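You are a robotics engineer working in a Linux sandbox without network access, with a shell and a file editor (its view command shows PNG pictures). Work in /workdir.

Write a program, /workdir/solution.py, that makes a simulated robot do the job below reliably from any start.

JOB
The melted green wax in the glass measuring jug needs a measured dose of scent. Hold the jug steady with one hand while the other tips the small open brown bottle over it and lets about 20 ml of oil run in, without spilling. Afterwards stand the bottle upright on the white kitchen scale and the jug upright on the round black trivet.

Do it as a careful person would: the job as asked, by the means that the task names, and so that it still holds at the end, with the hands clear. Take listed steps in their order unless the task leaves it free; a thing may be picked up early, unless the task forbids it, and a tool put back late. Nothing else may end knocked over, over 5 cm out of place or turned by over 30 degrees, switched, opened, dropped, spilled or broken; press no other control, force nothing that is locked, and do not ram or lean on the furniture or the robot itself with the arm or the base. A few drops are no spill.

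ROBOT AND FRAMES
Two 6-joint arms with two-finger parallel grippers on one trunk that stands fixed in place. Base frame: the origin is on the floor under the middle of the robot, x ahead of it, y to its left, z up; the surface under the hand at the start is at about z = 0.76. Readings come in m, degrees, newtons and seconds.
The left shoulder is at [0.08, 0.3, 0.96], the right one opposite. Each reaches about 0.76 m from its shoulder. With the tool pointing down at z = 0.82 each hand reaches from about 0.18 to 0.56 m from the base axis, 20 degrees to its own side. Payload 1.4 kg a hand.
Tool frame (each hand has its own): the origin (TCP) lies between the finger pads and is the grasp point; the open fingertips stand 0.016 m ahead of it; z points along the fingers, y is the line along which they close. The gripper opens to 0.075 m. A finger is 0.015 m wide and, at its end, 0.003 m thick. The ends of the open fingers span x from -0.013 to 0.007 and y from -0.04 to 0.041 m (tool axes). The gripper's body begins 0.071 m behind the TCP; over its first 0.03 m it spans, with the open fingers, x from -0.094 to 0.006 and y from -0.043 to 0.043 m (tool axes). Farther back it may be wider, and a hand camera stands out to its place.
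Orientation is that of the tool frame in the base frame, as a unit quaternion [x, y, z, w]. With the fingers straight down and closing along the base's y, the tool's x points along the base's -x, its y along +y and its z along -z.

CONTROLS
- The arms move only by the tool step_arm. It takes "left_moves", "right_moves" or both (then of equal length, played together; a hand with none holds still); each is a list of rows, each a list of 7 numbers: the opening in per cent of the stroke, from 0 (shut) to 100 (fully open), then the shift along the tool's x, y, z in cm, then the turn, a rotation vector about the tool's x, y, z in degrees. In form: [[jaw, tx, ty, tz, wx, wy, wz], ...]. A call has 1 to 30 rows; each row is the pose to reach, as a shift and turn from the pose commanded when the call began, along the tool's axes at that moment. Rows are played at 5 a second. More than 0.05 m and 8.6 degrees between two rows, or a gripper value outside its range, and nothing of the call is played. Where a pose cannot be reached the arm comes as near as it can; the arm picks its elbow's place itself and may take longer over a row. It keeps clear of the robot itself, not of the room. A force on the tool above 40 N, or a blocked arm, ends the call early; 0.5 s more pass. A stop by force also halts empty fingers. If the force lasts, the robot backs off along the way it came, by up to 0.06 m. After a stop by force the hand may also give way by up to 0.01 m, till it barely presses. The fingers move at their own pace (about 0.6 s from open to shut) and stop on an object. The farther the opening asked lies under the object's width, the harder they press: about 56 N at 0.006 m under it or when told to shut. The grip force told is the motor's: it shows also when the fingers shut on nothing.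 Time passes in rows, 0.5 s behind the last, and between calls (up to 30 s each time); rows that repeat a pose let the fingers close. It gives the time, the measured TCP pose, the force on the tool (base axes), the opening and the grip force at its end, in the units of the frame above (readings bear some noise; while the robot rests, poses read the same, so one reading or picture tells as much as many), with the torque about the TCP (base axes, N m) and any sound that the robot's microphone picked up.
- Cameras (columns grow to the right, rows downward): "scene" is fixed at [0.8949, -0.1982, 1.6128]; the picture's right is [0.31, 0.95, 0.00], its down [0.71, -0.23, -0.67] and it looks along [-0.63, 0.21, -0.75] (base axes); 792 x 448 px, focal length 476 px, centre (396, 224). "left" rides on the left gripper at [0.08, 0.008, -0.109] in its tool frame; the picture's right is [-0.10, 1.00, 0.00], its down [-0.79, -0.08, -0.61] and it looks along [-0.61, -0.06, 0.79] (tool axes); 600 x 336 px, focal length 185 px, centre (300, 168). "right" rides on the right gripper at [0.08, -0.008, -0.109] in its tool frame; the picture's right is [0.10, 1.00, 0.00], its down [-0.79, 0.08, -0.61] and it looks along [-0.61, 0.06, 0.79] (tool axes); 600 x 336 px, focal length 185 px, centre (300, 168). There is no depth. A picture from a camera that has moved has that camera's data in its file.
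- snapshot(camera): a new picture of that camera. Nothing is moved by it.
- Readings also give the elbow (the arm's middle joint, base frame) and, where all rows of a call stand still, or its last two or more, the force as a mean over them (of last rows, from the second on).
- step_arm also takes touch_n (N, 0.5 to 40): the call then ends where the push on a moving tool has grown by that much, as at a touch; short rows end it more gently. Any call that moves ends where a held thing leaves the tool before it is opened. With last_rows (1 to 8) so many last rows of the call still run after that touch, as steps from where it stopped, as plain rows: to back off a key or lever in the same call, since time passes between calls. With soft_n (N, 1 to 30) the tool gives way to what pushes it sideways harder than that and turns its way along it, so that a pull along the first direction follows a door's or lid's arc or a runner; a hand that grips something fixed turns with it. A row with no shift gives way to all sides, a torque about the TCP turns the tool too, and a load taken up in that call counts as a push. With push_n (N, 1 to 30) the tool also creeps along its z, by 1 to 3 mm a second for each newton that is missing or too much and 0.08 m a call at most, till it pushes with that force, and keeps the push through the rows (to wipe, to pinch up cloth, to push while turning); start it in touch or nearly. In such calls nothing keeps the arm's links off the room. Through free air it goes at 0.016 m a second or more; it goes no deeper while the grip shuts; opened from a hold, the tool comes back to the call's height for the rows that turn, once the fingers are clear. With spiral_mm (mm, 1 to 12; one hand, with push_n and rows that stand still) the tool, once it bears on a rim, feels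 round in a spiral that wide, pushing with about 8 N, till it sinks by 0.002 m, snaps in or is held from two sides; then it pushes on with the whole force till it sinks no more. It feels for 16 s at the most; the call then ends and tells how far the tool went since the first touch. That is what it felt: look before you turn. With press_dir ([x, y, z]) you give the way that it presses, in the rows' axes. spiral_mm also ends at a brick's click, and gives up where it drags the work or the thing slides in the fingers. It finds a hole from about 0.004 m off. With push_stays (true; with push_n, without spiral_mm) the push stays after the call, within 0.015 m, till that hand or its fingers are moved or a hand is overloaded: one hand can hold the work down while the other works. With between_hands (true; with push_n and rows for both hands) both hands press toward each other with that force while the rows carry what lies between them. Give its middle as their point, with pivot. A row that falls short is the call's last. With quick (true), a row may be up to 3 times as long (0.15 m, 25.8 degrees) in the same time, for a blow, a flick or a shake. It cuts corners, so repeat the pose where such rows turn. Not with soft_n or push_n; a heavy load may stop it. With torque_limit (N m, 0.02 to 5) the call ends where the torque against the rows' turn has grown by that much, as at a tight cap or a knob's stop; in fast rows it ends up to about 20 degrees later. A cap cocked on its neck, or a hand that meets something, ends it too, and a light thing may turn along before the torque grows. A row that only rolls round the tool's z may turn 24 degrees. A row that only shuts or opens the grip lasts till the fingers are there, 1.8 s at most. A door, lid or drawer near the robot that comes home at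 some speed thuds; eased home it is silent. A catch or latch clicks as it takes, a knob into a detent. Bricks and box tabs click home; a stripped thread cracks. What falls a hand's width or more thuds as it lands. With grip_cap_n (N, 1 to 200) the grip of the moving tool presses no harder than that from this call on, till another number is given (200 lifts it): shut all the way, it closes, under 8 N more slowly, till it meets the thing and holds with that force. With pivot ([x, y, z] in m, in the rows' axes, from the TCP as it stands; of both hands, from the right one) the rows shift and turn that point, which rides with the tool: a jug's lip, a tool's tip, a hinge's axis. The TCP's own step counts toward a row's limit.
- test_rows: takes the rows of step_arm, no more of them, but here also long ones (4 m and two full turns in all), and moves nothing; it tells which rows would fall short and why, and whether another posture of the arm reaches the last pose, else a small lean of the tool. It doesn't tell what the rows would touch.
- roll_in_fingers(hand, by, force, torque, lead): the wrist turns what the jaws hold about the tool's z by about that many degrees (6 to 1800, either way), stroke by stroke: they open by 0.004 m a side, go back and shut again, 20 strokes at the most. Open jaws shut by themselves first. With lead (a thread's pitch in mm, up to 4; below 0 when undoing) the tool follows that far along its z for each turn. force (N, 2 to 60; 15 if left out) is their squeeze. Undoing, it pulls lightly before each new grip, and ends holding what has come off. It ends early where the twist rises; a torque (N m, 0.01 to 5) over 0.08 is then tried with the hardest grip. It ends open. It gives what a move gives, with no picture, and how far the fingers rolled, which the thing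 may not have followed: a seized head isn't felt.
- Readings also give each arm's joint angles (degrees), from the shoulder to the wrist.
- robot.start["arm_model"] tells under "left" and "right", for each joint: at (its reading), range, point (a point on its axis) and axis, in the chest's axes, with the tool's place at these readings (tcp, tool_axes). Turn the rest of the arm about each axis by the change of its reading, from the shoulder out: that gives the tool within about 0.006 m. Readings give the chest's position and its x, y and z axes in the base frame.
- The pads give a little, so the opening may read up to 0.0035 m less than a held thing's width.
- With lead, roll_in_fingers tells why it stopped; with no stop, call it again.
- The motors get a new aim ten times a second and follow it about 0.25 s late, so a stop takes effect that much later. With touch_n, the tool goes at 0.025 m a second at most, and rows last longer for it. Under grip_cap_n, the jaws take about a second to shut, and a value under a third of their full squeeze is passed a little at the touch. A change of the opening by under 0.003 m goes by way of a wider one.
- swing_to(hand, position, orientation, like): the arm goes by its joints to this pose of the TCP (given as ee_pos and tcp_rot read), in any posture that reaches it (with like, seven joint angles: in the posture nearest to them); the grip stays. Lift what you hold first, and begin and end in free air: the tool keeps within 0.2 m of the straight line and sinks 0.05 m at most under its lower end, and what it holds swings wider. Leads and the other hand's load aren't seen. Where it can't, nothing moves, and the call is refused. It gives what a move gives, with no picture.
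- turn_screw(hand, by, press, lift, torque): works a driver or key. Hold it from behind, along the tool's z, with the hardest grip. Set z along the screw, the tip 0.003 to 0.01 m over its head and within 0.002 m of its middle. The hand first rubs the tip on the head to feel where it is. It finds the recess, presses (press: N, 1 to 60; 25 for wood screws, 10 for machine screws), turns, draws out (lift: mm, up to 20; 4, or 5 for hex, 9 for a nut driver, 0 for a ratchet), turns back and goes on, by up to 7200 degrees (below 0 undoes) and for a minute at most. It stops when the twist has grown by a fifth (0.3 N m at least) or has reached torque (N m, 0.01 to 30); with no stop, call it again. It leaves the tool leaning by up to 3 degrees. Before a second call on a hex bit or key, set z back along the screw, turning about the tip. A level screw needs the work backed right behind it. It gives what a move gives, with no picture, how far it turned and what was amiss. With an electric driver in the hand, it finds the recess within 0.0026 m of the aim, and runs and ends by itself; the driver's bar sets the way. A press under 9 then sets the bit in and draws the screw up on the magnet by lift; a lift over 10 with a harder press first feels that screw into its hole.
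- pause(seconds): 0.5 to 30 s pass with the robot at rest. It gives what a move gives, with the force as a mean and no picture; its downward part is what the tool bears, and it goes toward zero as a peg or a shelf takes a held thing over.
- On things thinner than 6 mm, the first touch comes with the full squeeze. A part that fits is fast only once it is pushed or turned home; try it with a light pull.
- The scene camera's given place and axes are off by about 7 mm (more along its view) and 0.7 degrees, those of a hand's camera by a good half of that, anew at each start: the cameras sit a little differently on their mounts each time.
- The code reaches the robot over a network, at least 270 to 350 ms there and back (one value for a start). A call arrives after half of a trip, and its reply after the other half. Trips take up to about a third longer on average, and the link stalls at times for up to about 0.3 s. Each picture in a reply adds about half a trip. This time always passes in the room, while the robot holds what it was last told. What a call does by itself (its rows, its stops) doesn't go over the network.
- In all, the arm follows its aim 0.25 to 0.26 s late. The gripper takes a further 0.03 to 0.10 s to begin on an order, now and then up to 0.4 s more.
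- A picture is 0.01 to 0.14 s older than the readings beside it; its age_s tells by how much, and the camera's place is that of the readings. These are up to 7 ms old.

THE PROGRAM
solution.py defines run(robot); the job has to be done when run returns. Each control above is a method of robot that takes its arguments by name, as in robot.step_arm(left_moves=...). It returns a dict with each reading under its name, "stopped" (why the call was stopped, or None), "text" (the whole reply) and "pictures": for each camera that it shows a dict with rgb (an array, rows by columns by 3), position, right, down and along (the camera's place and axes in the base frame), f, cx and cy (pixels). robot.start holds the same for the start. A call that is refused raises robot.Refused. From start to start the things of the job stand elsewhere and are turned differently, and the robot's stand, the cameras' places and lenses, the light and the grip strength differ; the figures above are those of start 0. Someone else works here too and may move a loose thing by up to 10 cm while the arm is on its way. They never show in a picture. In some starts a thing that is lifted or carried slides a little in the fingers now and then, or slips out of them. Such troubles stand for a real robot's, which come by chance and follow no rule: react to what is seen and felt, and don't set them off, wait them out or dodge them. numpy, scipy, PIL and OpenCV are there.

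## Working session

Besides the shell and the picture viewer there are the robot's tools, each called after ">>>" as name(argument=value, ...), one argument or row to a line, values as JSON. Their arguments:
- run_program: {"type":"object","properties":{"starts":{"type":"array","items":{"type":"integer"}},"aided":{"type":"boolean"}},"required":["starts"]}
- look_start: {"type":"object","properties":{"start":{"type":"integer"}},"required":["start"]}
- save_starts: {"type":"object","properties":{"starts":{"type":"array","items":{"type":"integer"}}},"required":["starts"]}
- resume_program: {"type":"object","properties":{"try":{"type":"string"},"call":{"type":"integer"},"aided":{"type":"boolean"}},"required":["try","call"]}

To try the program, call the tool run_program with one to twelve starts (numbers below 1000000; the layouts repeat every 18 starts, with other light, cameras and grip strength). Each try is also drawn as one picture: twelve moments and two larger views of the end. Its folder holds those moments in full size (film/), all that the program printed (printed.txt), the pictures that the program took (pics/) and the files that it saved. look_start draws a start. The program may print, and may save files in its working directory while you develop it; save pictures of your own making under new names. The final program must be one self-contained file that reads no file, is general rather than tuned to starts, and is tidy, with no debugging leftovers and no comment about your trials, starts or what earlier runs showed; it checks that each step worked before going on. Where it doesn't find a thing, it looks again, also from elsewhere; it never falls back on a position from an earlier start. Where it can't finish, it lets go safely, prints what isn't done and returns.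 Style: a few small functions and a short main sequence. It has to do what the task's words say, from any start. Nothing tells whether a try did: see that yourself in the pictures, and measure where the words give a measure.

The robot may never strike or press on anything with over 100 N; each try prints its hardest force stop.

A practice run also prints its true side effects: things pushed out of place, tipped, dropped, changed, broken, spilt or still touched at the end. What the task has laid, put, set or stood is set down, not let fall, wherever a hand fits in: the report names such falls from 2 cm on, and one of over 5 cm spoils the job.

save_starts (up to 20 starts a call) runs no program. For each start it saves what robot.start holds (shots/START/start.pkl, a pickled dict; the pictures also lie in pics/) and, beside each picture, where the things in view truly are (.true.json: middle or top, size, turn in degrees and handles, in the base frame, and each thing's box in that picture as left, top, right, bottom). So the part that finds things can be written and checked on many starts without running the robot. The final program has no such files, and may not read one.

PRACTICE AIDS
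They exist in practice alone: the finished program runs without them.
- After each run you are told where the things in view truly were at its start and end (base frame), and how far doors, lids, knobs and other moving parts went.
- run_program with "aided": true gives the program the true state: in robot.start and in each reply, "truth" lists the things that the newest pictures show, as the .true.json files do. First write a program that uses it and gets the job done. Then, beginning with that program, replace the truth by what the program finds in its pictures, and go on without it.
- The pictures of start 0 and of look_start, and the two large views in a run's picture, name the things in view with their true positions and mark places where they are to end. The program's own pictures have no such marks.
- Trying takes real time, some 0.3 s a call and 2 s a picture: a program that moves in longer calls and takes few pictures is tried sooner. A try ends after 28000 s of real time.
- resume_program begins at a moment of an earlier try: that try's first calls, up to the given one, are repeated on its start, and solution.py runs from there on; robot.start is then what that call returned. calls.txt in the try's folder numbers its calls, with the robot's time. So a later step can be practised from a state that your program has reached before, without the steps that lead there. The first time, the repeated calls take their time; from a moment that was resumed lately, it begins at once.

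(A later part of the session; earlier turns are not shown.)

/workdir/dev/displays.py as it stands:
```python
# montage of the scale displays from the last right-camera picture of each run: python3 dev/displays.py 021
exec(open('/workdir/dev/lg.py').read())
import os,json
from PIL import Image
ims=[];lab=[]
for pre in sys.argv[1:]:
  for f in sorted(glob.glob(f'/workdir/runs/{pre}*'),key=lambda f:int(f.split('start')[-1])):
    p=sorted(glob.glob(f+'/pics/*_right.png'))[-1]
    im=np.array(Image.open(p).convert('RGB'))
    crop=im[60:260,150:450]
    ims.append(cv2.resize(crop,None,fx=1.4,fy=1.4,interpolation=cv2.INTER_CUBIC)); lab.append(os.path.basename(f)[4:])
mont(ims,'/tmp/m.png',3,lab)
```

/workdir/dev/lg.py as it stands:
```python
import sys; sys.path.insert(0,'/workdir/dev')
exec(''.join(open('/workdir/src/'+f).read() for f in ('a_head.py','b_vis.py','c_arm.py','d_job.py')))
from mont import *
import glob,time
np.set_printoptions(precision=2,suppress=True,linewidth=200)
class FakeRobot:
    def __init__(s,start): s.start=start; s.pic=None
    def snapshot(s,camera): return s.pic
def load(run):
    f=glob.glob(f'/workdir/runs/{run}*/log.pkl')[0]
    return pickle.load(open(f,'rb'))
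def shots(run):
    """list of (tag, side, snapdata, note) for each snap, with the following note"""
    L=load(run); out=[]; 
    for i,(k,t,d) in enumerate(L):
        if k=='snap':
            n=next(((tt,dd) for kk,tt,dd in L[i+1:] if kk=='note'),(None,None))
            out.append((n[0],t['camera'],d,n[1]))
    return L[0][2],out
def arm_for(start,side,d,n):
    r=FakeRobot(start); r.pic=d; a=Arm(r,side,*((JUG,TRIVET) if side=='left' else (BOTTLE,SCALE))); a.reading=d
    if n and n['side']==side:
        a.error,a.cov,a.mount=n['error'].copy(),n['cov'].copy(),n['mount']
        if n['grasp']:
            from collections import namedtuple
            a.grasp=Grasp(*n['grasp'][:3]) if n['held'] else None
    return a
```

View /tmp/m.png

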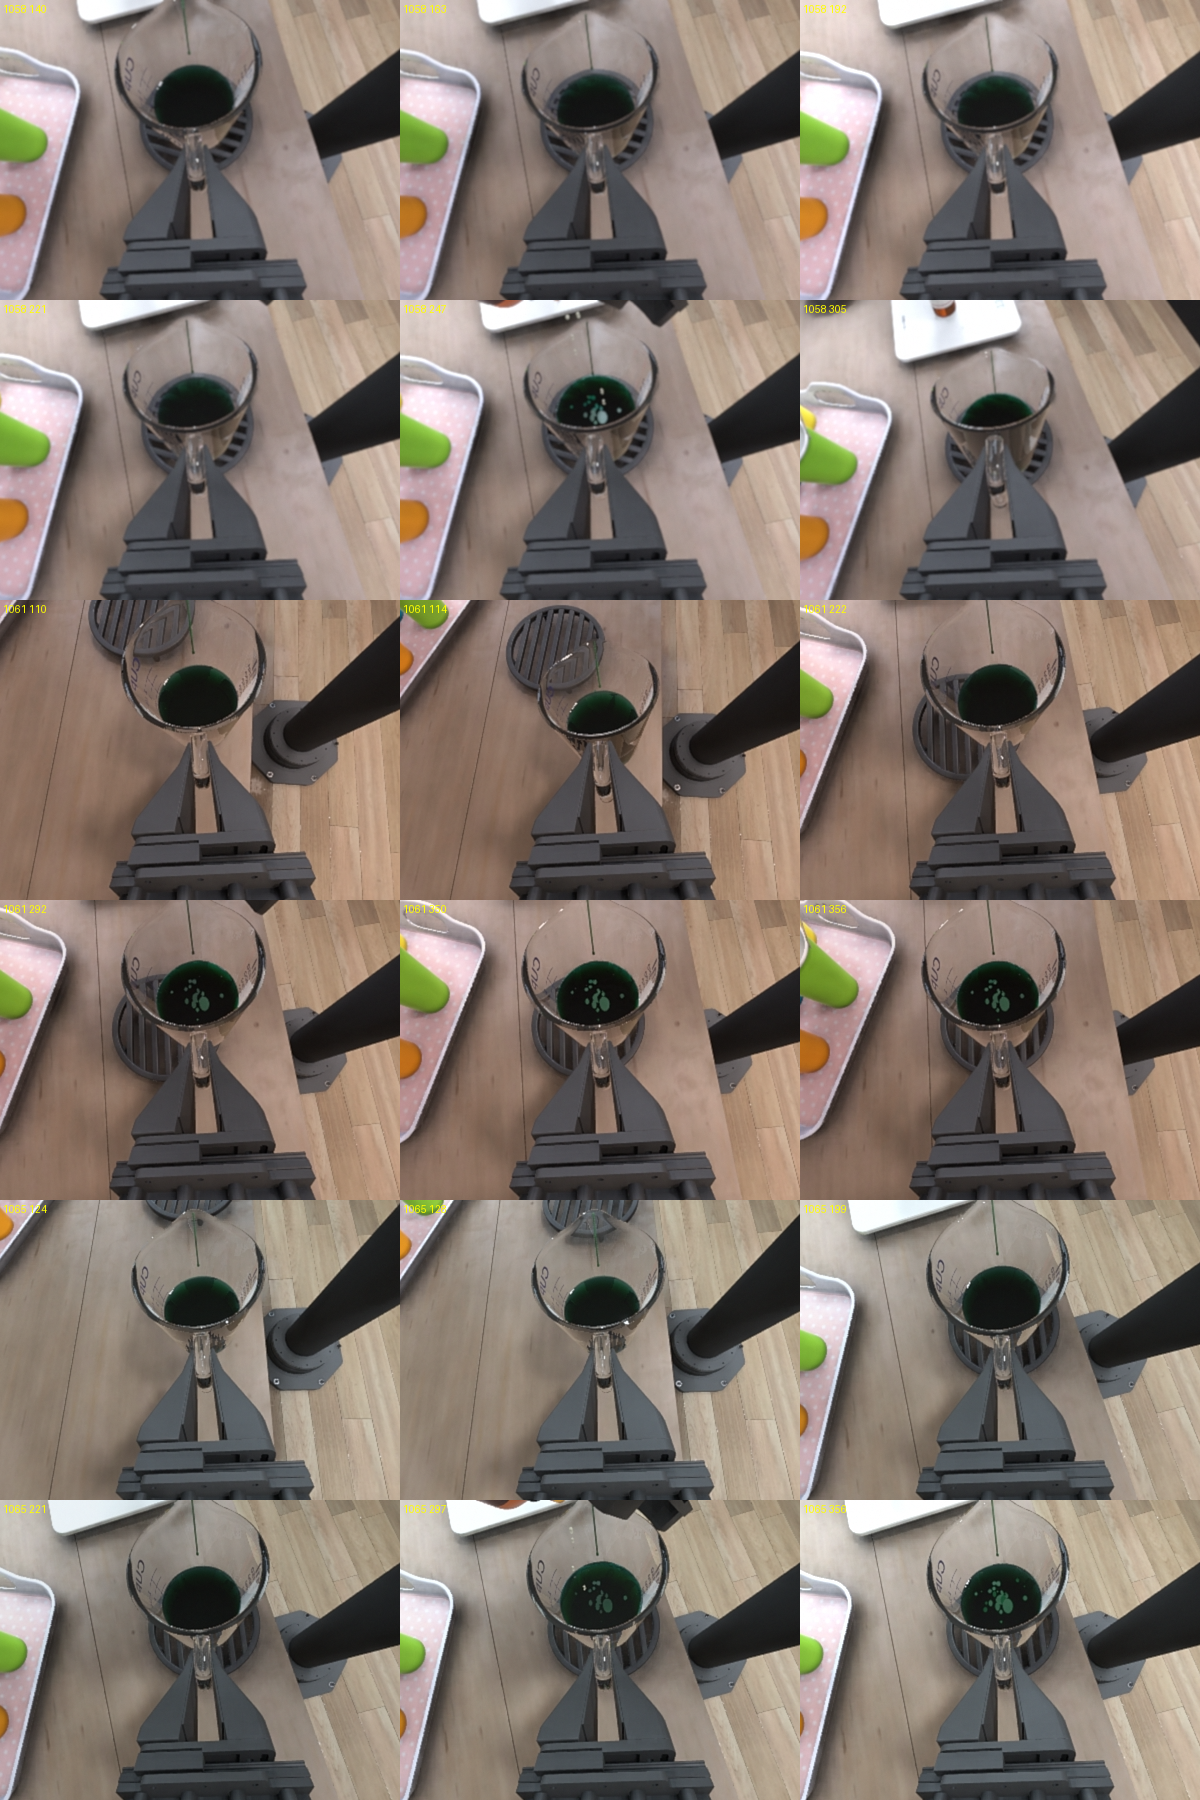

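>>> run_program(
  starts=[1068,1069,1070,1071,1072,1073,1074,1075,1076,1077,1078,1079],
)

```text
start 1068: the program ran to its end; ended at 389 s after 310 calls; force stops 0; side effects: none; picture: runs/032_start1068/film.png
truly, at the start (base frame, m): glass measuring jug middle [0.532, 0.2, 0.809], turned 91.0 degrees; fragrance oil bottle middle [0.47, -0.158, 0.816], turned -105.0 degrees; kitchen scale pan top [0.548, -0.3, 0.778], turned -90.0 degrees; trivet top [0.463, -0.02, 0.778], turned -85.0 degrees; kitchen scale tare button middle [0.444, -0.355, 0.779], slid to -0.0 (shut 0.0, open 0.002); kitchen scale middle [0.53, -0.3, 0.769], turned -90.0 degrees; lid middle [0.48, -0.45, 0.768], turned -90.0 degrees; trivet middle [0.463, -0.02, 0.769], turned -85.0 degrees; candle lighter middle [0.395, -0.67, 0.774], turned -90.0 degrees; lighter button middle [0.395, -0.643, 0.79], slid to -0.0 (shut 0.0, open 0.004); spoon middle [0.47, 0.62, 0.769], turned 5.0 degrees; craft stick middle [0.72, 0.435, 0.761], turned -92.0 degrees; craft stick middle [0.732, 0.424, 0.761], turned -91.0 degrees; craft stick middle [0.747, 0.441, 0.761], turned -90.0 degrees; spoon rest middle [0.725, -0.47, 0.774], turned -6.0 degrees; candle wick middle [0.718, -0.066, 0.828]
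truly, at the end (base frame, m): glass measuring jug middle [0.477, 0.005, 0.827], turned -100.0 degrees; fragrance oil bottle middle [0.544, -0.305, 0.834], turned -125.0 degrees; kitchen scale pan top [0.548, -0.3, 0.778], turned -90.0 degrees; trivet top [0.463, -0.02, 0.778], turned -85.0 degrees; kitchen scale tare button middle [0.444, -0.355, 0.779], slid to -0.0 (shut 0.0, open 0.002); kitchen scale middle [0.53, -0.3, 0.769], turned -90.0 degrees; trivet middle [0.463, -0.02, 0.769], turned -85.0 degrees; lid middle [0.48, -0.45, 0.768], turned -90.0 degrees; candle lighter middle [0.395, -0.67, 0.774], turned -90.0 degrees; lighter button middle [0.395, -0.643, 0.79], slid to -0.0 (shut 0.0, open 0.004); candle wick middle [0.718, -0.066, 0.828]; spoon rest middle [0.725, -0.47, 0.774], turned -6.0 degrees; wicked paper cup middle [0.746, -0.058, 0.804], turned -50.0 degrees; sponge middle [0.475, -0.68, 0.776]; wicked paper cup middle [0.787, 0.034, 0.804], turned -10.0 degrees; wicked paper cup middle [0.817, -0.149, 0.804], turned -65.0 degrees
truly, parts that move: kitchen scale tare button slides from 0 (shut) to 2 (open) mm: -0 at the start, -0 to -0 on the way, -0 at the end; lighter button slides from 0 (shut) to 4 (open) mm: -0 at the start, -0 to -0 on the way, -0 at the end

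start 1069: the program ran to its end; ended at 365 s after 286 calls; force stops 0; side effects: none; picture: runs/032_start1069/film.png
truly, at the start (base frame, m): glass measuring jug middle [0.467, 0.265, 0.809], turned -64.0 degrees; fragrance oil bottle middle [0.452, -0.173, 0.816], turned -77.0 degrees; kitchen scale pan top [0.498, -0.3, 0.778], turned -90.0 degrees; trivet top [0.427, 0.007, 0.778], turned 155.0 degrees; kitchen scale tare button middle [0.394, -0.355, 0.779], slid to -0.0 (shut 0.0, open 0.002); kitchen scale middle [0.48, -0.3, 0.769], turned -90.0 degrees; lid middle [0.43, -0.45, 0.768], turned -90.0 degrees; trivet middle [0.427, 0.007, 0.769], turned 155.0 degrees; craft stick middle [0.67, 0.435, 0.761], turned -92.0 degrees; craft stick middle [0.682, 0.424, 0.761], turned -91.0 degrees; spoon middle [0.42, 0.62, 0.769], turned 5.0 degrees; candle lighter middle [0.345, -0.67, 0.774], turned -90.0 degrees; craft stick middle [0.697, 0.441, 0.761], turned -90.0 degrees; spoon rest middle [0.675, -0.47, 0.774], turned -6.0 degrees; craft stick middle [0.712, 0.419, 0.761], turned -88.0 degrees; candle wick middle [0.668, -0.066, 0.828]
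truly, at the end (base frame, m): glass measuring jug middle [0.433, 0.021, 0.827], turned -103.0 degrees; fragrance oil bottle middle [0.501, -0.296, 0.834], turned -96.0 degrees; kitchen scale pan top [0.498, -0.3, 0.778], turned -90.0 degrees; trivet top [0.427, 0.007, 0.778], turned 155.0 degrees; kitchen scale tare button middle [0.394, -0.355, 0.779], slid to -0.0 (shut 0.0, open 0.002); kitchen scale middle [0.48, -0.3, 0.769], turned -90.0 degrees; trivet middle [0.427, 0.007, 0.769], turned 155.0 degrees; lid middle [0.43, -0.45, 0.768], turned -90.0 degrees; candle lighter middle [0.345, -0.67, 0.774], turned -90.0 degrees; candle wick middle [0.668, -0.066, 0.828]; lighter button middle [0.345, -0.643, 0.79], slid to -0.0 (shut 0.0, open 0.004); spoon rest middle [0.675, -0.47, 0.774], turned -6.0 degrees; wicked paper cup middle [0.696, -0.058, 0.804], turned -50.0 degrees; sponge middle [0.425, -0.68, 0.776]; wicked paper cup middle [0.737, 0.034, 0.804], turned -10.0 degrees; wicked paper cup middle [0.767, -0.149, 0.804], turned -65.0 degrees
truly, parts that move: kitchen scale tare button slides from 0 (shut) to 2 (open) mm: -0 at the start, -0 to -0 on the way, -0 at the end; lighter button slides from 0 (shut) to 4 (open) mm: -0 at the start, -0 to -0 on the way, -0 at the end

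start 1070: the program ran to its end; ended at 381 s after 299 calls; force stops 0; side effects: none; picture: runs/032_start1070/film.png
truly, at the start (base frame, m): glass measuring jug middle [0.506, 0.228, 0.809], turned 5.0 degrees; fragrance oil bottle middle [0.565, -0.051, 0.816], turned -102.0 degrees; kitchen scale pan top [0.548, -0.25, 0.778], turned -90.0 degrees; trivet top [0.426, -0.002, 0.778], turned -14.0 degrees; kitchen scale tare button middle [0.444, -0.305, 0.779], slid to -0.0 (shut 0.0, open 0.002); lid middle [0.48, -0.4, 0.768], turned -90.0 degrees; kitchen scale middle [0.53, -0.25, 0.769], turned -90.0 degrees; candle lighter middle [0.395, -0.62, 0.774], turned -90.0 degrees; lighter button middle [0.395, -0.593, 0.79], slid to -0.0 (shut 0.0, open 0.004); trivet middle [0.426, -0.002, 0.769], turned -14.0 degrees; sponge middle [0.475, -0.63, 0.776]; spoon rest middle [0.725, -0.42, 0.774], turned -6.0 degrees; craft stick middle [0.72, 0.485, 0.761], turned -92.0 degrees; craft stick middle [0.732, 0.474, 0.761], turned -91.0 degrees; spoon middle [0.47, 0.67, 0.769], turned 5.0 degrees; craft stick middle [0.747, 0.491, 0.761], turned -90.0 degrees
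truly, at the end (base frame, m): glass measuring jug middle [0.428, 0.01, 0.827], turned -103.0 degrees; fragrance oil bottle middle [0.541, -0.25, 0.834], turned -124.0 degrees; kitchen scale pan top [0.548, -0.25, 0.778], turned -90.0 degrees; kitchen scale tare button middle [0.444, -0.305, 0.779], slid to -0.0 (shut 0.0, open 0.002); kitchen scale middle [0.53, -0.25, 0.769], turned -90.0 degrees; trivet middle [0.426, -0.002, 0.769], turned -14.0 degrees; lid middle [0.48, -0.4, 0.768], turned -90.0 degrees; candle lighter middle [0.395, -0.62, 0.774], turned -90.0 degrees; lighter button middle [0.395, -0.593, 0.79], slid to -0.0 (shut 0.0, open 0.004); spoon rest middle [0.725, -0.42, 0.774], turned -6.0 degrees; candle wick middle [0.718, -0.016, 0.828]; sponge middle [0.475, -0.63, 0.776]; wicked paper cup middle [0.746, -0.008, 0.804], turned -50.0 degrees; wicked paper cup middle [0.817, -0.099, 0.804], turned -65.0 degrees
truly, parts that move: kitchen scale tare button slides from 0 (shut) to 2 (open) mm: -0 at the start, -0 to -0 on the way, -0 at the end; lighter button slides from 0 (shut) to 4 (open) mm: -0 at the start, -0 to -0 on the way, -0 at the end

start 1071: the program ran to its end; ended at 405 s after 296 calls; force stops 0; side effects: none; picture: runs/032_start1071/film.png
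truly, at the start (base frame, m): glass measuring jug middle [0.473, 0.207, 0.809], turned -54.0 degrees; fragrance oil bottle middle [0.528, 0.076, 0.816], turned 5.0 degrees; kitchen scale pan top [0.498, -0.2, 0.778], turned -90.0 degrees; trivet top [0.384, 0.005, 0.778], turned 94.0 degrees; kitchen scale tare button middle [0.394, -0.255, 0.779], slid to -0.0 (shut 0.0, open 0.002); lid middle [0.43, -0.35, 0.768], turned -90.0 degrees; kitchen scale middle [0.48, -0.2, 0.769], turned -90.0 degrees; candle lighter middle [0.345, -0.57, 0.774], turned -90.0 degrees; lighter button middle [0.345, -0.543, 0.79], slid to -0.0 (shut 0.0, open 0.004); sponge middle [0.425, -0.58, 0.776]; trivet middle [0.384, 0.005, 0.769], turned 94.0 degrees; spoon rest middle [0.675, -0.37, 0.774], turned -6.0 degrees; silicone spatula middle [0.69, -0.525, 0.764], turned -90.0 degrees; craft stick middle [0.67, 0.535, 0.761], turned -92.0 degrees; candle wick middle [0.668, 0.034, 0.828]; craft stick middle [0.682, 0.524, 0.761], turned -91.0 degrees
truly, at the end (base frame, m): glass measuring jug middle [0.386, 0.018, 0.827], turned -106.0 degrees; fragrance oil bottle middle [0.488, -0.204, 0.834], turned -21.0 degrees; kitchen scale pan top [0.498, -0.2, 0.778], turned -90.0 degrees; kitchen scale tare button middle [0.394, -0.255, 0.779], slid to -0.0 (shut 0.0, open 0.002); kitchen scale middle [0.48, -0.2, 0.769], turned -90.0 degrees; trivet middle [0.384, 0.005, 0.769], turned 94.0 degrees; lid middle [0.43, -0.35, 0.768], turned -90.0 degrees; candle lighter middle [0.345, -0.57, 0.774], turned -90.0 degrees; lighter button middle [0.345, -0.543, 0.79], slid to -0.0 (shut 0.0, open 0.004); candle wick middle [0.668, 0.034, 0.828]; spoon rest middle [0.675, -0.37, 0.774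], turned -6.0 degrees; sponge middle [0.425, -0.58, 0.776]; wicked paper cup middle [0.696, 0.042, 0.804], turned -50.0 degrees; candle wick middle [0.748, 0.106, 0.836]; wicked paper cup middle [0.737, 0.134, 0.804], turned -10.0 degrees; wicked paper cup middle [0.767, -0.049, 0.804], turned -65.0 degrees
truly, parts that move: kitchen scale tare button slides from 0 (shut) to 2 (open) mm: -0 at the start, -0 to -0 on the way, -0 at the end; lighter button slides from 0 (shut) to 4 (open) mm: -0 at the start, -0 to -0 on the way, -0 at the end

start 1072: the program ran to its end; ended at 386 s after 301 calls; force stops 0; side effects: none; picture: runs/032_start1072/film.png
truly, at the start (base frame, m): glass measuring jug middle [0.411, 0.253, 0.809], turned -142.0 degrees; fragrance oil bottle middle [0.468, 0.027, 0.816], turned 125.0 degrees; kitchen scale pan top [0.448, -0.25, 0.778], turned -90.0 degrees; trivet top [0.345, 0.02, 0.778], turned -90.0 degrees; kitchen scale tare button middle [0.344, -0.305, 0.779], slid to -0.0 (shut 0.0, open 0.002); kitchen scale middle [0.43, -0.25, 0.769], turned -90.0 degrees; lid middle [0.38, -0.4, 0.768], turned -90.0 degrees; spoon rest middle [0.625, -0.42, 0.774], turned -6.0 degrees; trivet middle [0.345, 0.02, 0.769], turned -90.0 degrees; candle lighter middle [0.295, -0.62, 0.774], turned -90.0 degrees; craft stick middle [0.62, 0.485, 0.761], turned -92.0 degrees; craft stick middle [0.632, 0.474, 0.761], turned -91.0 degrees; lighter button middle [0.295, -0.593, 0.79], slid to -0.0 (shut 0.0, open 0.004); craft stick middle [0.662, 0.469, 0.761], turned -88.0 degrees; craft stick middle [0.647, 0.491, 0.761], turned -90.0 degrees; sponge middle [0.375, -0.63, 0.776]
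truly, at the end (base frame, m): glass measuring jug middle [0.356, 0.036, 0.827], turned -107.0 degrees; fragrance oil bottle middle [0.431, -0.255, 0.834], turned 81.0 degrees; kitchen scale pan top [0.448, -0.25, 0.778], turned -90.0 degrees; trivet top [0.345, 0.02, 0.778], turned -90.0 degrees; kitchen scale tare button middle [0.344, -0.305, 0.779], slid to -0.0 (shut 0.0, open 0.002); kitchen scale middle [0.43, -0.25, 0.769], turned -90.0 degrees; trivet middle [0.345, 0.02, 0.769], turned -90.0 degrees; lid middle [0.38, -0.4, 0.768], turned -90.0 degrees; candle lighter middle [0.295, -0.62, 0.774], turned -90.0 degrees; lighter button middle [0.295, -0.593, 0.79], slid to -0.0 (shut 0.0, open 0.004); candle wick middle [0.618, -0.016, 0.828]; spoon rest middle [0.625, -0.42, 0.774], turned -6.0 degrees; sponge middle [0.375, -0.63, 0.776]; wicked paper cup middle [0.646, -0.008, 0.804], turned -50.0 degrees
truly, parts that move: kitchen scale tare button slides from 0 (shut) to 2 (open) mm: -0 at the start, -0 to -0 on the way, -0 at the end; lighter button slides from 0 (shut) to 4 (open) mm: -0 at the start, -0 to -0 on the way, -0 at the end

start 1073: the program ran to its end; ended at 319 s after 261 calls; force stops 0; side effects: none; picture: runs/032_start1073/film.png
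truly, at the start (base frame, m): glass measuring jug middle [0.453, 0.213, 0.809], turned -81.0 degrees; fragrance oil bottle middle [0.424, -0.11, 0.816], turned -116.0 degrees; kitchen scale pan top [0.498, -0.25, 0.778], turned -90.0 degrees; trivet top [0.461, 0.021, 0.778], turned -6.0 degrees; kitchen scale tare button middle [0.394, -0.305, 0.779], slid to -0.0 (shut 0.0, open 0.002); kitchen scale middle [0.48, -0.25, 0.769], turned -90.0 degrees; lid middle [0.43, -0.4, 0.768], turned -90.0 degrees; candle lighter middle [0.345, -0.62, 0.774], turned -90.0 degrees; trivet middle [0.461, 0.021, 0.769], turned -6.0 degrees; spoon rest middle [0.675, -0.42, 0.774], turned -6.0 degrees; sponge middle [0.425, -0.63, 0.776]; craft stick middle [0.712, 0.469, 0.761], turned -88.0 degrees; spoon middle [0.42, 0.67, 0.769], turned 5.0 degrees; candle wick middle [0.668, -0.016, 0.828]; craft stick middle [0.737, 0.497, 0.761], turned -81.0 degrees; wicked paper cup middle [0.737, 0.084, 0.804], turned -10.0 degrees
truly, at the end (base frame, m): glass measuring jug middle [0.468, 0.035, 0.827], turned -99.0 degrees; fragrance oil bottle middle [0.495, -0.249, 0.834], turned -134.0 degrees; kitchen scale pan top [0.498, -0.25, 0.778], turned -90.0 degrees; trivet top [0.461, 0.021, 0.778], turned -6.0 degrees; kitchen scale tare button middle [0.394, -0.305, 0.779], slid to -0.0 (shut 0.0, open 0.002); kitchen scale middle [0.48, -0.25, 0.769], turned -90.0 degrees; trivet middle [0.461, 0.021, 0.769], turned -6.0 degrees; lid middle [0.43, -0.4, 0.768], turned -90.0 degrees; candle wick middle [0.668, -0.016, 0.828]; candle lighter middle [0.345, -0.62, 0.774], turned -90.0 degrees; lighter button middle [0.345, -0.593, 0.79], slid to -0.0 (shut 0.0, open 0.004);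 wicked paper cup middle [0.696, -0.008, 0.804], turned -50.0 degrees; spoon rest middle [0.675, -0.42, 0.774], turned -6.0 degrees; sponge middle [0.425, -0.63, 0.776]; polka dot tray middle [0.753, 0.021, 0.78], turned -112.0 degrees; wicked paper cup middle [0.767, -0.099, 0.804], turned -65.0 degrees
truly, parts that move: kitchen scale tare button slides from 0 (shut) to 2 (open) mm: -0 at the start, -0 to -0 on the way, -0 at the end; lighter button slides from 0 (shut) to 4 (open) mm: -0 at the start, -0 to -0 on the way, -0 at the end

start 1074: the program ran to its end; ended at 445 s after 341 calls; force stops 1, the hardest at 40 N; side effects: none; picture: runs/032_start1074/film.png
truly, at the start (base frame, m): glass measuring jug middle [0.526, 0.315, 0.809], turned -148.0 degrees; fragrance oil bottle middle [0.537, 0.007, 0.816], turned -148.0 degrees; kitchen scale pan top [0.498, -0.25, 0.778], turned -90.0 degrees; trivet top [0.375, -0.026, 0.778], turned 77.0 degrees; kitchen scale tare button middle [0.394, -0.305, 0.779], slid to -0.0 (shut 0.0, open 0.002); kitchen scale middle [0.48, -0.25, 0.769], turned -90.0 degrees; lid middle [0.43, -0.4, 0.768], turned -90.0 degrees; spoon middle [0.42, 0.67, 0.769], turned 5.0 degrees; candle lighter middle [0.345, -0.62, 0.774], turned -90.0 degrees; trivet middle [0.375, -0.026, 0.769], turned 77.0 degrees; lighter button middle [0.345, -0.593, 0.79], slid to -0.0 (shut 0.0, open 0.004); spoon rest middle [0.675, -0.42, 0.774], turned -6.0 degrees; sponge middle [0.425, -0.63, 0.776]; craft stick middle [0.67, 0.485, 0.761], turned -92.0 degrees; candle wick middle [0.668, -0.016, 0.828]; craft stick middle [0.682, 0.474, 0.761], turned -91.0 degrees
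truly, at the end (base frame, m): glass measuring jug middle [0.389, -0.012, 0.827], turned -111.0 degrees; fragrance oil bottle middle [0.493, -0.252, 0.834], turned -175.0 degrees; kitchen scale pan top [0.498, -0.25, 0.778], turned -90.0 degrees; kitchen scale tare button middle [0.394, -0.305, 0.779], slid to -0.0 (shut 0.0, open 0.002); kitchen scale middle [0.48, -0.25, 0.769], turned -90.0 degrees; trivet middle [0.375, -0.026, 0.769], turned 77.0 degrees; lid middle [0.43, -0.4, 0.768], turned -90.0 degrees; candle lighter middle [0.345, -0.62, 0.774], turned -90.0 degrees; lighter button middle [0.345, -0.593, 0.79], slid to -0.0 (shut 0.0, open 0.004); spoon rest middle [0.675, -0.42, 0.774], turned -6.0 degrees; candle wick middle [0.668, -0.016, 0.828]; sponge middle [0.425, -0.63, 0.776]; wicked paper cup middle [0.696, -0.008, 0.804], turned -50.0 degrees; wicked paper cup middle [0.767, -0.099, 0.804], turned -65.0 degrees
truly, parts that move: kitchen scale tare button slides from 0 (shut) to 2 (open) mm: -0 at the start, -0 to -0 on the way, -0 at the end; lighter button slides from 0 (shut) to 4 (open) mm: -0 at the start, -0 to -0 on the way, -0 at the end
Trouble: the left arm was stopped: stopped in row 1 (left hand): the force on the tool passed its limit at 40 N (the readings are from after the stop); the commanded pose is now the measured one

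start 1075: the program ran to its end; ended at 367 s after 270 calls; force stops 0; side effects: none; picture: runs/032_start1075/film.png
truly, at the start (base frame, m): glass measuring jug middle [0.494, 0.182, 0.809], turned 175.0 degrees; fragrance oil bottle middle [0.517, -0.036, 0.816], turned -29.0 degrees; kitchen scale pan top [0.498, -0.2, 0.778], turned -90.0 degrees; trivet top [0.379, 0.03, 0.778], turned 6.0 degrees; kitchen scale tare button middle [0.394, -0.255, 0.779], slid to -0.0 (shut 0.0, open 0.002); lid middle [0.43, -0.35, 0.768], turned -90.0 degrees; kitchen scale middle [0.48, -0.2, 0.769], turned -90.0 degrees; candle lighter middle [0.345, -0.57, 0.774], turned -90.0 degrees; lighter button middle [0.345, -0.543, 0.79], slid to -0.0 (shut 0.0, open 0.004); trivet middle [0.379, 0.03, 0.769], turned 6.0 degrees; sponge middle [0.425, -0.58, 0.776]; spoon rest middle [0.675, -0.37, 0.774], turned -6.0 degrees; craft stick middle [0.67, 0.535, 0.761], turned -92.0 degrees; craft stick middle [0.682, 0.524, 0.761], turned -91.0 degrees; silicone spatula middle [0.69, -0.525, 0.764], turned -90.0 degrees; candle wick middle [0.668, 0.034, 0.828]
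truly, at the end (base frame, m): glass measuring jug middle [0.388, 0.052, 0.827], turned -103.0 degrees; fragrance oil bottle middle [0.492, -0.203, 0.834], turned -42.0 degrees; kitchen scale pan top [0.498, -0.2, 0.778], turned -90.0 degrees; trivet top [0.379, 0.03, 0.778], turned 6.0 degrees; kitchen scale tare button middle [0.394, -0.255, 0.779], slid to -0.0 (shut 0.0, open 0.002); kitchen scale middle [0.48, -0.2, 0.769], turned -90.0 degrees; trivet middle [0.379, 0.03, 0.769], turned 6.0 degrees; lid middle [0.43, -0.35, 0.768], turned -90.0 degrees; candle lighter middle [0.345, -0.57, 0.774], turned -90.0 degrees; lighter button middle [0.345, -0.543, 0.79], slid to -0.0 (shut 0.0, open 0.004); candle wick middle [0.668, 0.034, 0.828]; spoon rest middle [0.675, -0.37, 0.774], turned -6.0 degrees; sponge middle [0.425, -0.58, 0.776]; wicked paper cup middle [0.696, 0.042, 0.804], turned -50.0 degrees; wicked paper cup middle [0.767, -0.049, 0.804], turned -65.0 degrees
truly, parts that move: kitchen scale tare button slides from 0 (shut) to 2 (open) mm: -0 at the start, -0 to -0 on the way, -0 at the end; lighter button slides from 0 (shut) to 4 (open) mm: -0 at the start, -0 to -0 on the way, -0 at the end

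start 1076: the program ran to its end; ended at 373 s after 289 calls; force stops 0; side effects: none; picture: runs/032_start1076/film.png
truly, at the start (base frame, m): glass measuring jug middle [0.433, 0.244, 0.809], turned 174.0 degrees; fragrance oil bottle middle [0.45, -0.123, 0.816], turned -161.0 degrees; kitchen scale pan top [0.498, -0.25, 0.778], turned -90.0 degrees; trivet top [0.457, 0.019, 0.778], turned 150.0 degrees; kitchen scale tare button middle [0.394, -0.305, 0.779], slid to -0.0 (shut 0.0, open 0.002); kitchen scale middle [0.48, -0.25, 0.769], turned -90.0 degrees; lid middle [0.43, -0.4, 0.768], turned -90.0 degrees; candle lighter middle [0.345, -0.62, 0.774], turned -90.0 degrees; lighter button middle [0.345, -0.593, 0.79], slid to -0.0 (shut 0.0, open 0.004); trivet middle [0.457, 0.019, 0.769], turned 150.0 degrees; spoon rest middle [0.675, -0.42, 0.774], turned -6.0 degrees; sponge middle [0.425, -0.63, 0.776]; craft stick middle [0.67, 0.485, 0.761], turned -92.0 degrees; craft stick middle [0.682, 0.474, 0.761], turned -91.0 degrees; craft stick middle [0.697, 0.491, 0.761], turned -90.0 degrees; craft stick middle [0.712, 0.469, 0.761], turned -88.0 degrees
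truly, at the end (base frame, m): glass measuring jug middle [0.46, 0.038, 0.827], turned -98.0 degrees; fragrance oil bottle middle [0.493, -0.256, 0.834], turned 173.0 degrees; kitchen scale pan top [0.498, -0.25, 0.778], turned -90.0 degrees; trivet top [0.457, 0.019, 0.778], turned 150.0 degrees; kitchen scale tare button middle [0.394, -0.305, 0.779], slid to -0.0 (shut 0.0, open 0.002); kitchen scale middle [0.48, -0.25, 0.769], turned -90.0 degrees; trivet middle [0.457, 0.019, 0.769], turned 150.0 degrees; lid middle [0.43, -0.4, 0.768], turned -90.0 degrees; candle wick middle [0.668, -0.016, 0.828]; wicked paper cup middle [0.696, -0.008, 0.804], turned -50.0 degrees; candle lighter middle [0.345, -0.62, 0.774], turned -90.0 degrees; lighter button middle [0.345, -0.593, 0.79], slid to -0.0 (shut 0.0, open 0.004); wicked paper cup middle [0.737, 0.084, 0.804], turned -10.0 degrees; spoon rest middle [0.675, -0.42, 0.774], turned -6.0 degrees; sponge middle [0.425, -0.63, 0.776]; polka dot tray middle [0.753, 0.021, 0.78], turned -112.0 degrees
truly, parts that move: kitchen scale tare button slides from 0 (shut) to 2 (open) mm: -0 at the start, -0 to -0 on the way, -0 at the end; lighter button slides from 0 (shut) to 4 (open) mm: -0 at the start, -0 to -0 on the way, -0 at the end

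start 1077: the program ran to its end; ended at 372 s after 294 calls; force stops 0; side effects: none; picture: runs/032_start1077/film.png
truly, at the start (base frame, m): glass measuring jug middle [0.483, 0.333, 0.809], turned -132.0 degrees; fragrance oil bottle middle [0.531, -0.067, 0.816], turned 122.0 degrees; kitchen scale pan top [0.498, -0.2, 0.778], turned -90.0 degrees; trivet top [0.383, 0.05, 0.778], turned -177.0 degrees; kitchen scale tare button middle [0.394, -0.255, 0.779], slid to -0.0 (shut 0.0, open 0.002); lid middle [0.43, -0.35, 0.768], turned -90.0 degrees; kitchen scale middle [0.48, -0.2, 0.769], turned -90.0 degrees; spoon middle [0.42, 0.72, 0.769], turned 5.0 degrees; candle lighter middle [0.345, -0.57, 0.774], turned -90.0 degrees; lighter button middle [0.345, -0.543, 0.79], slid to -0.0 (shut 0.0, open 0.004); sponge middle [0.425, -0.58, 0.776]; spoon rest middle [0.675, -0.37, 0.774], turned -6.0 degrees; trivet middle [0.383, 0.05, 0.769], turned -177.0 degrees; silicone spatula middle [0.69, -0.525, 0.764], turned -90.0 degrees; craft stick middle [0.67, 0.535, 0.761], turned -92.0 degrees; craft stick middle [0.682, 0.524, 0.761], turned -91.0 degrees
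truly, at the end (base frame, m): glass measuring jug middle [0.399, 0.059, 0.827], turned -100.0 degrees; fragrance oil bottle middle [0.497, -0.198, 0.834], turned 118.0 degrees; kitchen scale pan top [0.498, -0.2, 0.778], turned -90.0 degrees; trivet top [0.383, 0.05, 0.778], turned -177.0 degrees; kitchen scale tare button middle [0.394, -0.255, 0.779], slid to -0.0 (shut 0.0, open 0.002); kitchen scale middle [0.48, -0.2, 0.769], turned -90.0 degrees; trivet middle [0.383, 0.05, 0.769], turned -177.0 degrees; lid middle [0.43, -0.35, 0.768], turned -90.0 degrees; candle lighter middle [0.345, -0.57, 0.774], turned -90.0 degrees; lighter button middle [0.345, -0.543, 0.79], slid to -0.0 (shut 0.0, open 0.004); candle wick middle [0.668, 0.034, 0.828]; spoon rest middle [0.675, -0.37, 0.774], turned -6.0 degrees; sponge middle [0.425, -0.58, 0.776]; wicked paper cup middle [0.696, 0.042, 0.804], turned -50.0 degrees; wicked paper cup middle [0.767, -0.049, 0.804], turned -65.0 degrees; wicked paper cup middle [0.737, 0.134, 0.804], turned -10.0 degrees
truly, parts that move: kitchen scale tare button slides from 0 (shut) to 2 (open) mm: -0 at the start, -0 to -0 on the way, -0 at the end; lighter button slides from 0 (shut) to 4 (open) mm: -0 at the start, -0 to -0 on the way, -0 at the end

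start 1078: the program ran to its end; ended at 464 s after 356 calls; force stops 0; side effects: none; picture: runs/032_start1078/film.png
truly, at the start (base frame, m): glass measuring jug middle [0.428, 0.231, 0.809], turned 129.0 degrees; fragrance oil bottle middle [0.524, 0.013, 0.816], turned 104.0 degrees; kitchen scale pan top [0.498, -0.25, 0.778], turned -90.0 degrees; trivet top [0.376, 0.025, 0.778], turned 170.0 degrees; kitchen scale tare button middle [0.394, -0.305, 0.779], slid to -0.0 (shut 0.0, open 0.002); kitchen scale middle [0.48, -0.25, 0.769], turned -90.0 degrees; lid middle [0.43, -0.4, 0.768], turned -90.0 degrees; candle lighter middle [0.345, -0.62, 0.774], turned -90.0 degrees; trivet middle [0.376, 0.025, 0.769], turned 170.0 degrees; lighter button middle [0.345, -0.593, 0.79], slid to -0.0 (shut 0.0, open 0.004); spoon rest middle [0.675, -0.42, 0.774], turned -6.0 degrees; sponge middle [0.425, -0.63, 0.776]; craft stick middle [0.67, 0.485, 0.761], turned -92.0 degrees; craft stick middle [0.682, 0.474, 0.761], turned -91.0 degrees; craft stick middle [0.697, 0.491, 0.761], turned -90.0 degrees; craft stick middle [0.712, 0.469, 0.761], turned -88.0 degrees
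truly, at the end (base frame, m): glass measuring jug middle [0.382, 0.034, 0.827], turned -104.0 degrees; fragrance oil bottle middle [0.501, -0.255, 0.834], turned 81.0 degrees; kitchen scale pan top [0.498, -0.25, 0.778], turned -90.0 degrees; kitchen scale tare button middle [0.394, -0.305, 0.779], slid to -0.0 (shut 0.0, open 0.002); kitchen scale middle [0.48, -0.25, 0.769], turned -90.0 degrees; trivet middle [0.376, 0.025, 0.769], turned 171.0 degrees; lid middle [0.43, -0.4, 0.768], turned -90.0 degrees; candle lighter middle [0.345, -0.62, 0.774], turned -90.0 degrees; lighter button middle [0.345, -0.593, 0.79], slid to -0.0 (shut 0.0, open 0.004); spoon rest middle [0.675, -0.42, 0.774], turned -6.0 degrees; candle wick middle [0.668, -0.016, 0.828]; sponge middle [0.425, -0.63, 0.776]; wicked paper cup middle [0.696, -0.008, 0.804], turned -50.0 degrees; wicked paper cup middle [0.767, -0.099, 0.804], turned -65.0 degrees
truly, parts that move: kitchen scale tare button slides from 0 (shut) to 2 (open) mm: -0 at the start, -0 to -0 on the way, -0 at the end; lighter button slides from 0 (shut) to 4 (open) mm: -0 at the start, -0 to -0 on the way, -0 at the end
Trouble: the jug slipped in the fingers

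start 1079: the program ran to its end; ended at 409 s after 289 calls; force stops 0; side effects: none; picture: runs/032_start1079/film.png
truly, at the start (base frame, m): glass measuring jug middle [0.451, 0.247, 0.809], turned 138.0 degrees; fragrance oil bottle middle [0.451, -0.112, 0.816], turned -55.0 degrees; kitchen scale pan top [0.548, -0.25, 0.778], turned -90.0 degrees; trivet top [0.519, 0.068, 0.778], turned -94.0 degrees; kitchen scale tare button middle [0.444, -0.305, 0.779], slid to -0.0 (shut 0.0, open 0.002); lid middle [0.48, -0.4, 0.768], turned -90.0 degrees; kitchen scale middle [0.53, -0.25, 0.769], turned -90.0 degrees; trivet middle [0.519, 0.068, 0.769], turned -94.0 degrees; candle lighter middle [0.395, -0.62, 0.774], turned -90.0 degrees; lighter button middle [0.395, -0.593, 0.79], slid to -0.0 (shut 0.0, open 0.004); sponge middle [0.475, -0.63, 0.776]; spoon rest middle [0.725, -0.42, 0.774], turned -6.0 degrees; craft stick middle [0.72, 0.485, 0.761], turned -92.0 degrees; craft stick middle [0.732, 0.474, 0.761], turned -91.0 degrees; spoon middle [0.47, 0.67, 0.769], turned 5.0 degrees; craft stick middle [0.747, 0.491, 0.761], turned -90.0 degrees
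truly, at the end (base frame, m): glass measuring jug middle [0.523, 0.082, 0.827], turned -90.0 degrees; fragrance oil bottle middle [0.549, -0.25, 0.834], turned -73.0 degrees; kitchen scale pan top [0.548, -0.25, 0.778], turned -90.0 degrees; trivet top [0.519, 0.068, 0.778], turned -93.0 degrees; kitchen scale tare button middle [0.444, -0.305, 0.779], slid to -0.0 (shut 0.0, open 0.002); kitchen scale middle [0.53, -0.25, 0.769], turned -90.0 degrees; trivet middle [0.519, 0.068, 0.769], turned -93.0 degrees; lid middle [0.48, -0.4, 0.768], turned -90.0 degrees; candle wick middle [0.718, -0.016, 0.828]; candle lighter middle [0.395, -0.62, 0.774], turned -90.0 degrees; lighter button middle [0.395, -0.593, 0.79], slid to -0.0 (shut 0.0, open 0.004); wicked paper cup middle [0.746, -0.008, 0.804], turned -50.0 degrees; spoon rest middle [0.725, -0.42, 0.774], turned -6.0 degrees; wicked paper cup middle [0.787, 0.084, 0.804], turned -10.0 degrees; sponge middle [0.475, -0.63, 0.776]; polka dot tray middle [0.803, 0.021, 0.78], turned -112.0 degrees
truly, parts that move: kitchen scale tare button slides from 0 (shut) to 2 (open) mm: -0 at the start, -0 to -0 on the way, -0 at the end; lighter button slides from 0 (shut) to 4 (open) mm: -0 at the start, -0 to -0 on the way, -0 at the end
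```

```bash
cd /workdir && python3 dev/displays.py 032; grep -n -v "step_arm$\|snapshot$" runs/032_start1074/calls.txt; ls runs/032_start1074/pics | grep png | tr '\n' ' ' | fold -w 200; echo; ls runs/032_start1078/pics | grep png | tr '\n' ' ' | fold -w 200; ls runs/032_start1074/film
```

```text
000_left.png 000_right.png 000_scene.png 003_right.png 005_right.png 009_right.png 011_right.png 014_right.png 016_right.png 019_scene.png 022_right.png 023_scene.png 026_right.png 027_scene.png 030_r
ight.png 031_scene.png 034_right.png 035_scene.png 038_right.png 039_scene.png 042_right.png 043_scene.png 046_right.png 047_scene.png 050_right.png 051_scene.png 054_right.png 055_scene.png 058_right
.png 059_scene.png 062_right.png 063_scene.png 066_right.png 067_scene.png 070_right.png 071_scene.png 075_left.png 076_left.png 078_left.png 081_left.png 083_left.png 087_left.png 090_left.png 092_le
ft.png 113_scene.png 116_scene.png 121_left.png 123_left.png 126_left.png 129_left.png 132_left.png 134_left.png 136_scene.png 139_left.png 140_scene.png 143_left.png 144_scene.png 147_left.png 148_sc
ene.png 151_left.png 152_scene.png 155_left.png 156_scene.png 159_left.png 160_scene.png 163_left.png 164_scene.png 167_left.png 168_scene.png 171_left.png 172_scene.png 175_left.png 176_scene.png 179
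_left.png 180_scene.png 183_left.png 184_scene.png 187_left.png 188_scene.png 191_left.png 192_scene.png 195_left.png 196_scene.png 199_left.png 200_scene.png 203_left.png 204_scene.png 207_left.png 2
08_scene.png 210_right.png 214_right.png 217_right.png 219_right.png 221_right.png 224_right.png 226_left.png 229_left.png 233_left.png 236_left.png 239_left.png 242_left.png 245_left.png 249_left.png
 252_left.png 255_left.png 258_left.png 261_left.png 264_left.png 268_left.png 271_left.png 274_left.png 277_left.png 280_left.png 284_left.png 287_left.png 290_left.png 293_left.png 296_left.png 299_
left.png 303_left.png 306_left.png 309_left.png 314_scene.png 317_right.png 318_scene.png 321_right.png 322_scene.png 325_right.png 326_scene.png 329_right.png 330_scene.png 333_right.png 334_scene.pn
g 337_right.png 338_scene.png 348_right.png 349_scene.png 350_left.png 351_scene.png 362_left.png 
000_left.png 000_right.png 000_scene.png 003_right.png 004_right.png 007_right.png 011_right.png 014_right.png 016_right.png 021_right.png 024_scene.png 027_right.png 028_scene.png 031_right.png 032_s
cene.png 035_right.png 036_scene.png 039_right.png 040_scene.png 043_right.png 044_scene.png 047_right.png 048_scene.png 051_right.png 052_scene.png 055_right.png 056_scene.png 059_right.png 060_scene
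.png 063_right.png 064_scene.png 067_right.png 068_scene.png 071_right.png 072_scene.png 075_right.png 076_scene.png 079_left.png 080_left.png 083_left.png 086_left.png 090_left.png 092_left.png 095_l
eft.png 112_left.png 114_left.png 116_left.png 119_scene.png 122_left.png 123_scene.png 126_left.png 127_scene.png 130_left.png 131_scene.png 134_left.png 135_scene.png 138_left.png 139_scene.png 141_
scene.png 144_scene.png 147_left.png 150_left.png 152_left.png 156_left.png 158_left.png 160_left.png 162_scene.png 165_left.png 166_scene.png 169_left.png 170_scene.png 173_left.png 174_scene.png 177
_left.png 178_scene.png 181_left.png 182_scene.png 185_left.png 186_scene.png 189_left.png 190_scene.png 193_left.png 194_scene.png 197_left.png 198_scene.png 201_left.png 202_scene.png 205_left.png 2
06_scene.png 209_left.png 210_scene.png 212_right.png 217_right.png 220_right.png 222_right.png 224_right.png 227_right.png 229_left.png 232_left.png 236_left.png 239_left.png 242_left.png 245_left.pn
g 248_left.png 252_left.png 255_left.png 258_left.png 261_left.png 264_left.png 267_left.png 271_left.png 274_left.png 277_left.png 280_left.png 283_left.png 287_left.png 290_left.png 293_left.png 296
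_left.png 299_left.png 302_left.png 305_left.png 309_left.png 313_scene.png 316_right.png 317_scene.png 320_right.png 321_scene.png 324_right.png 325_scene.png 328_right.png 329_scene.png 332_right.pn
g 333_scene.png 336_right.png 337_scene.png 340_right.png 341_scene.png 344_right.png 345_scene.png 348_right.png 349_scene.png 361_right.png 362_scene.png 363_left.png 364_scene.png 379_left.png 00_0s.png
01_36s.png
02_70s.png
03_107s.png
04_171s.png
05_204s.png
06_238s.png
07_285s.png
08_352s.png
09_379s.png
10_401s.png
11_445s.png
```

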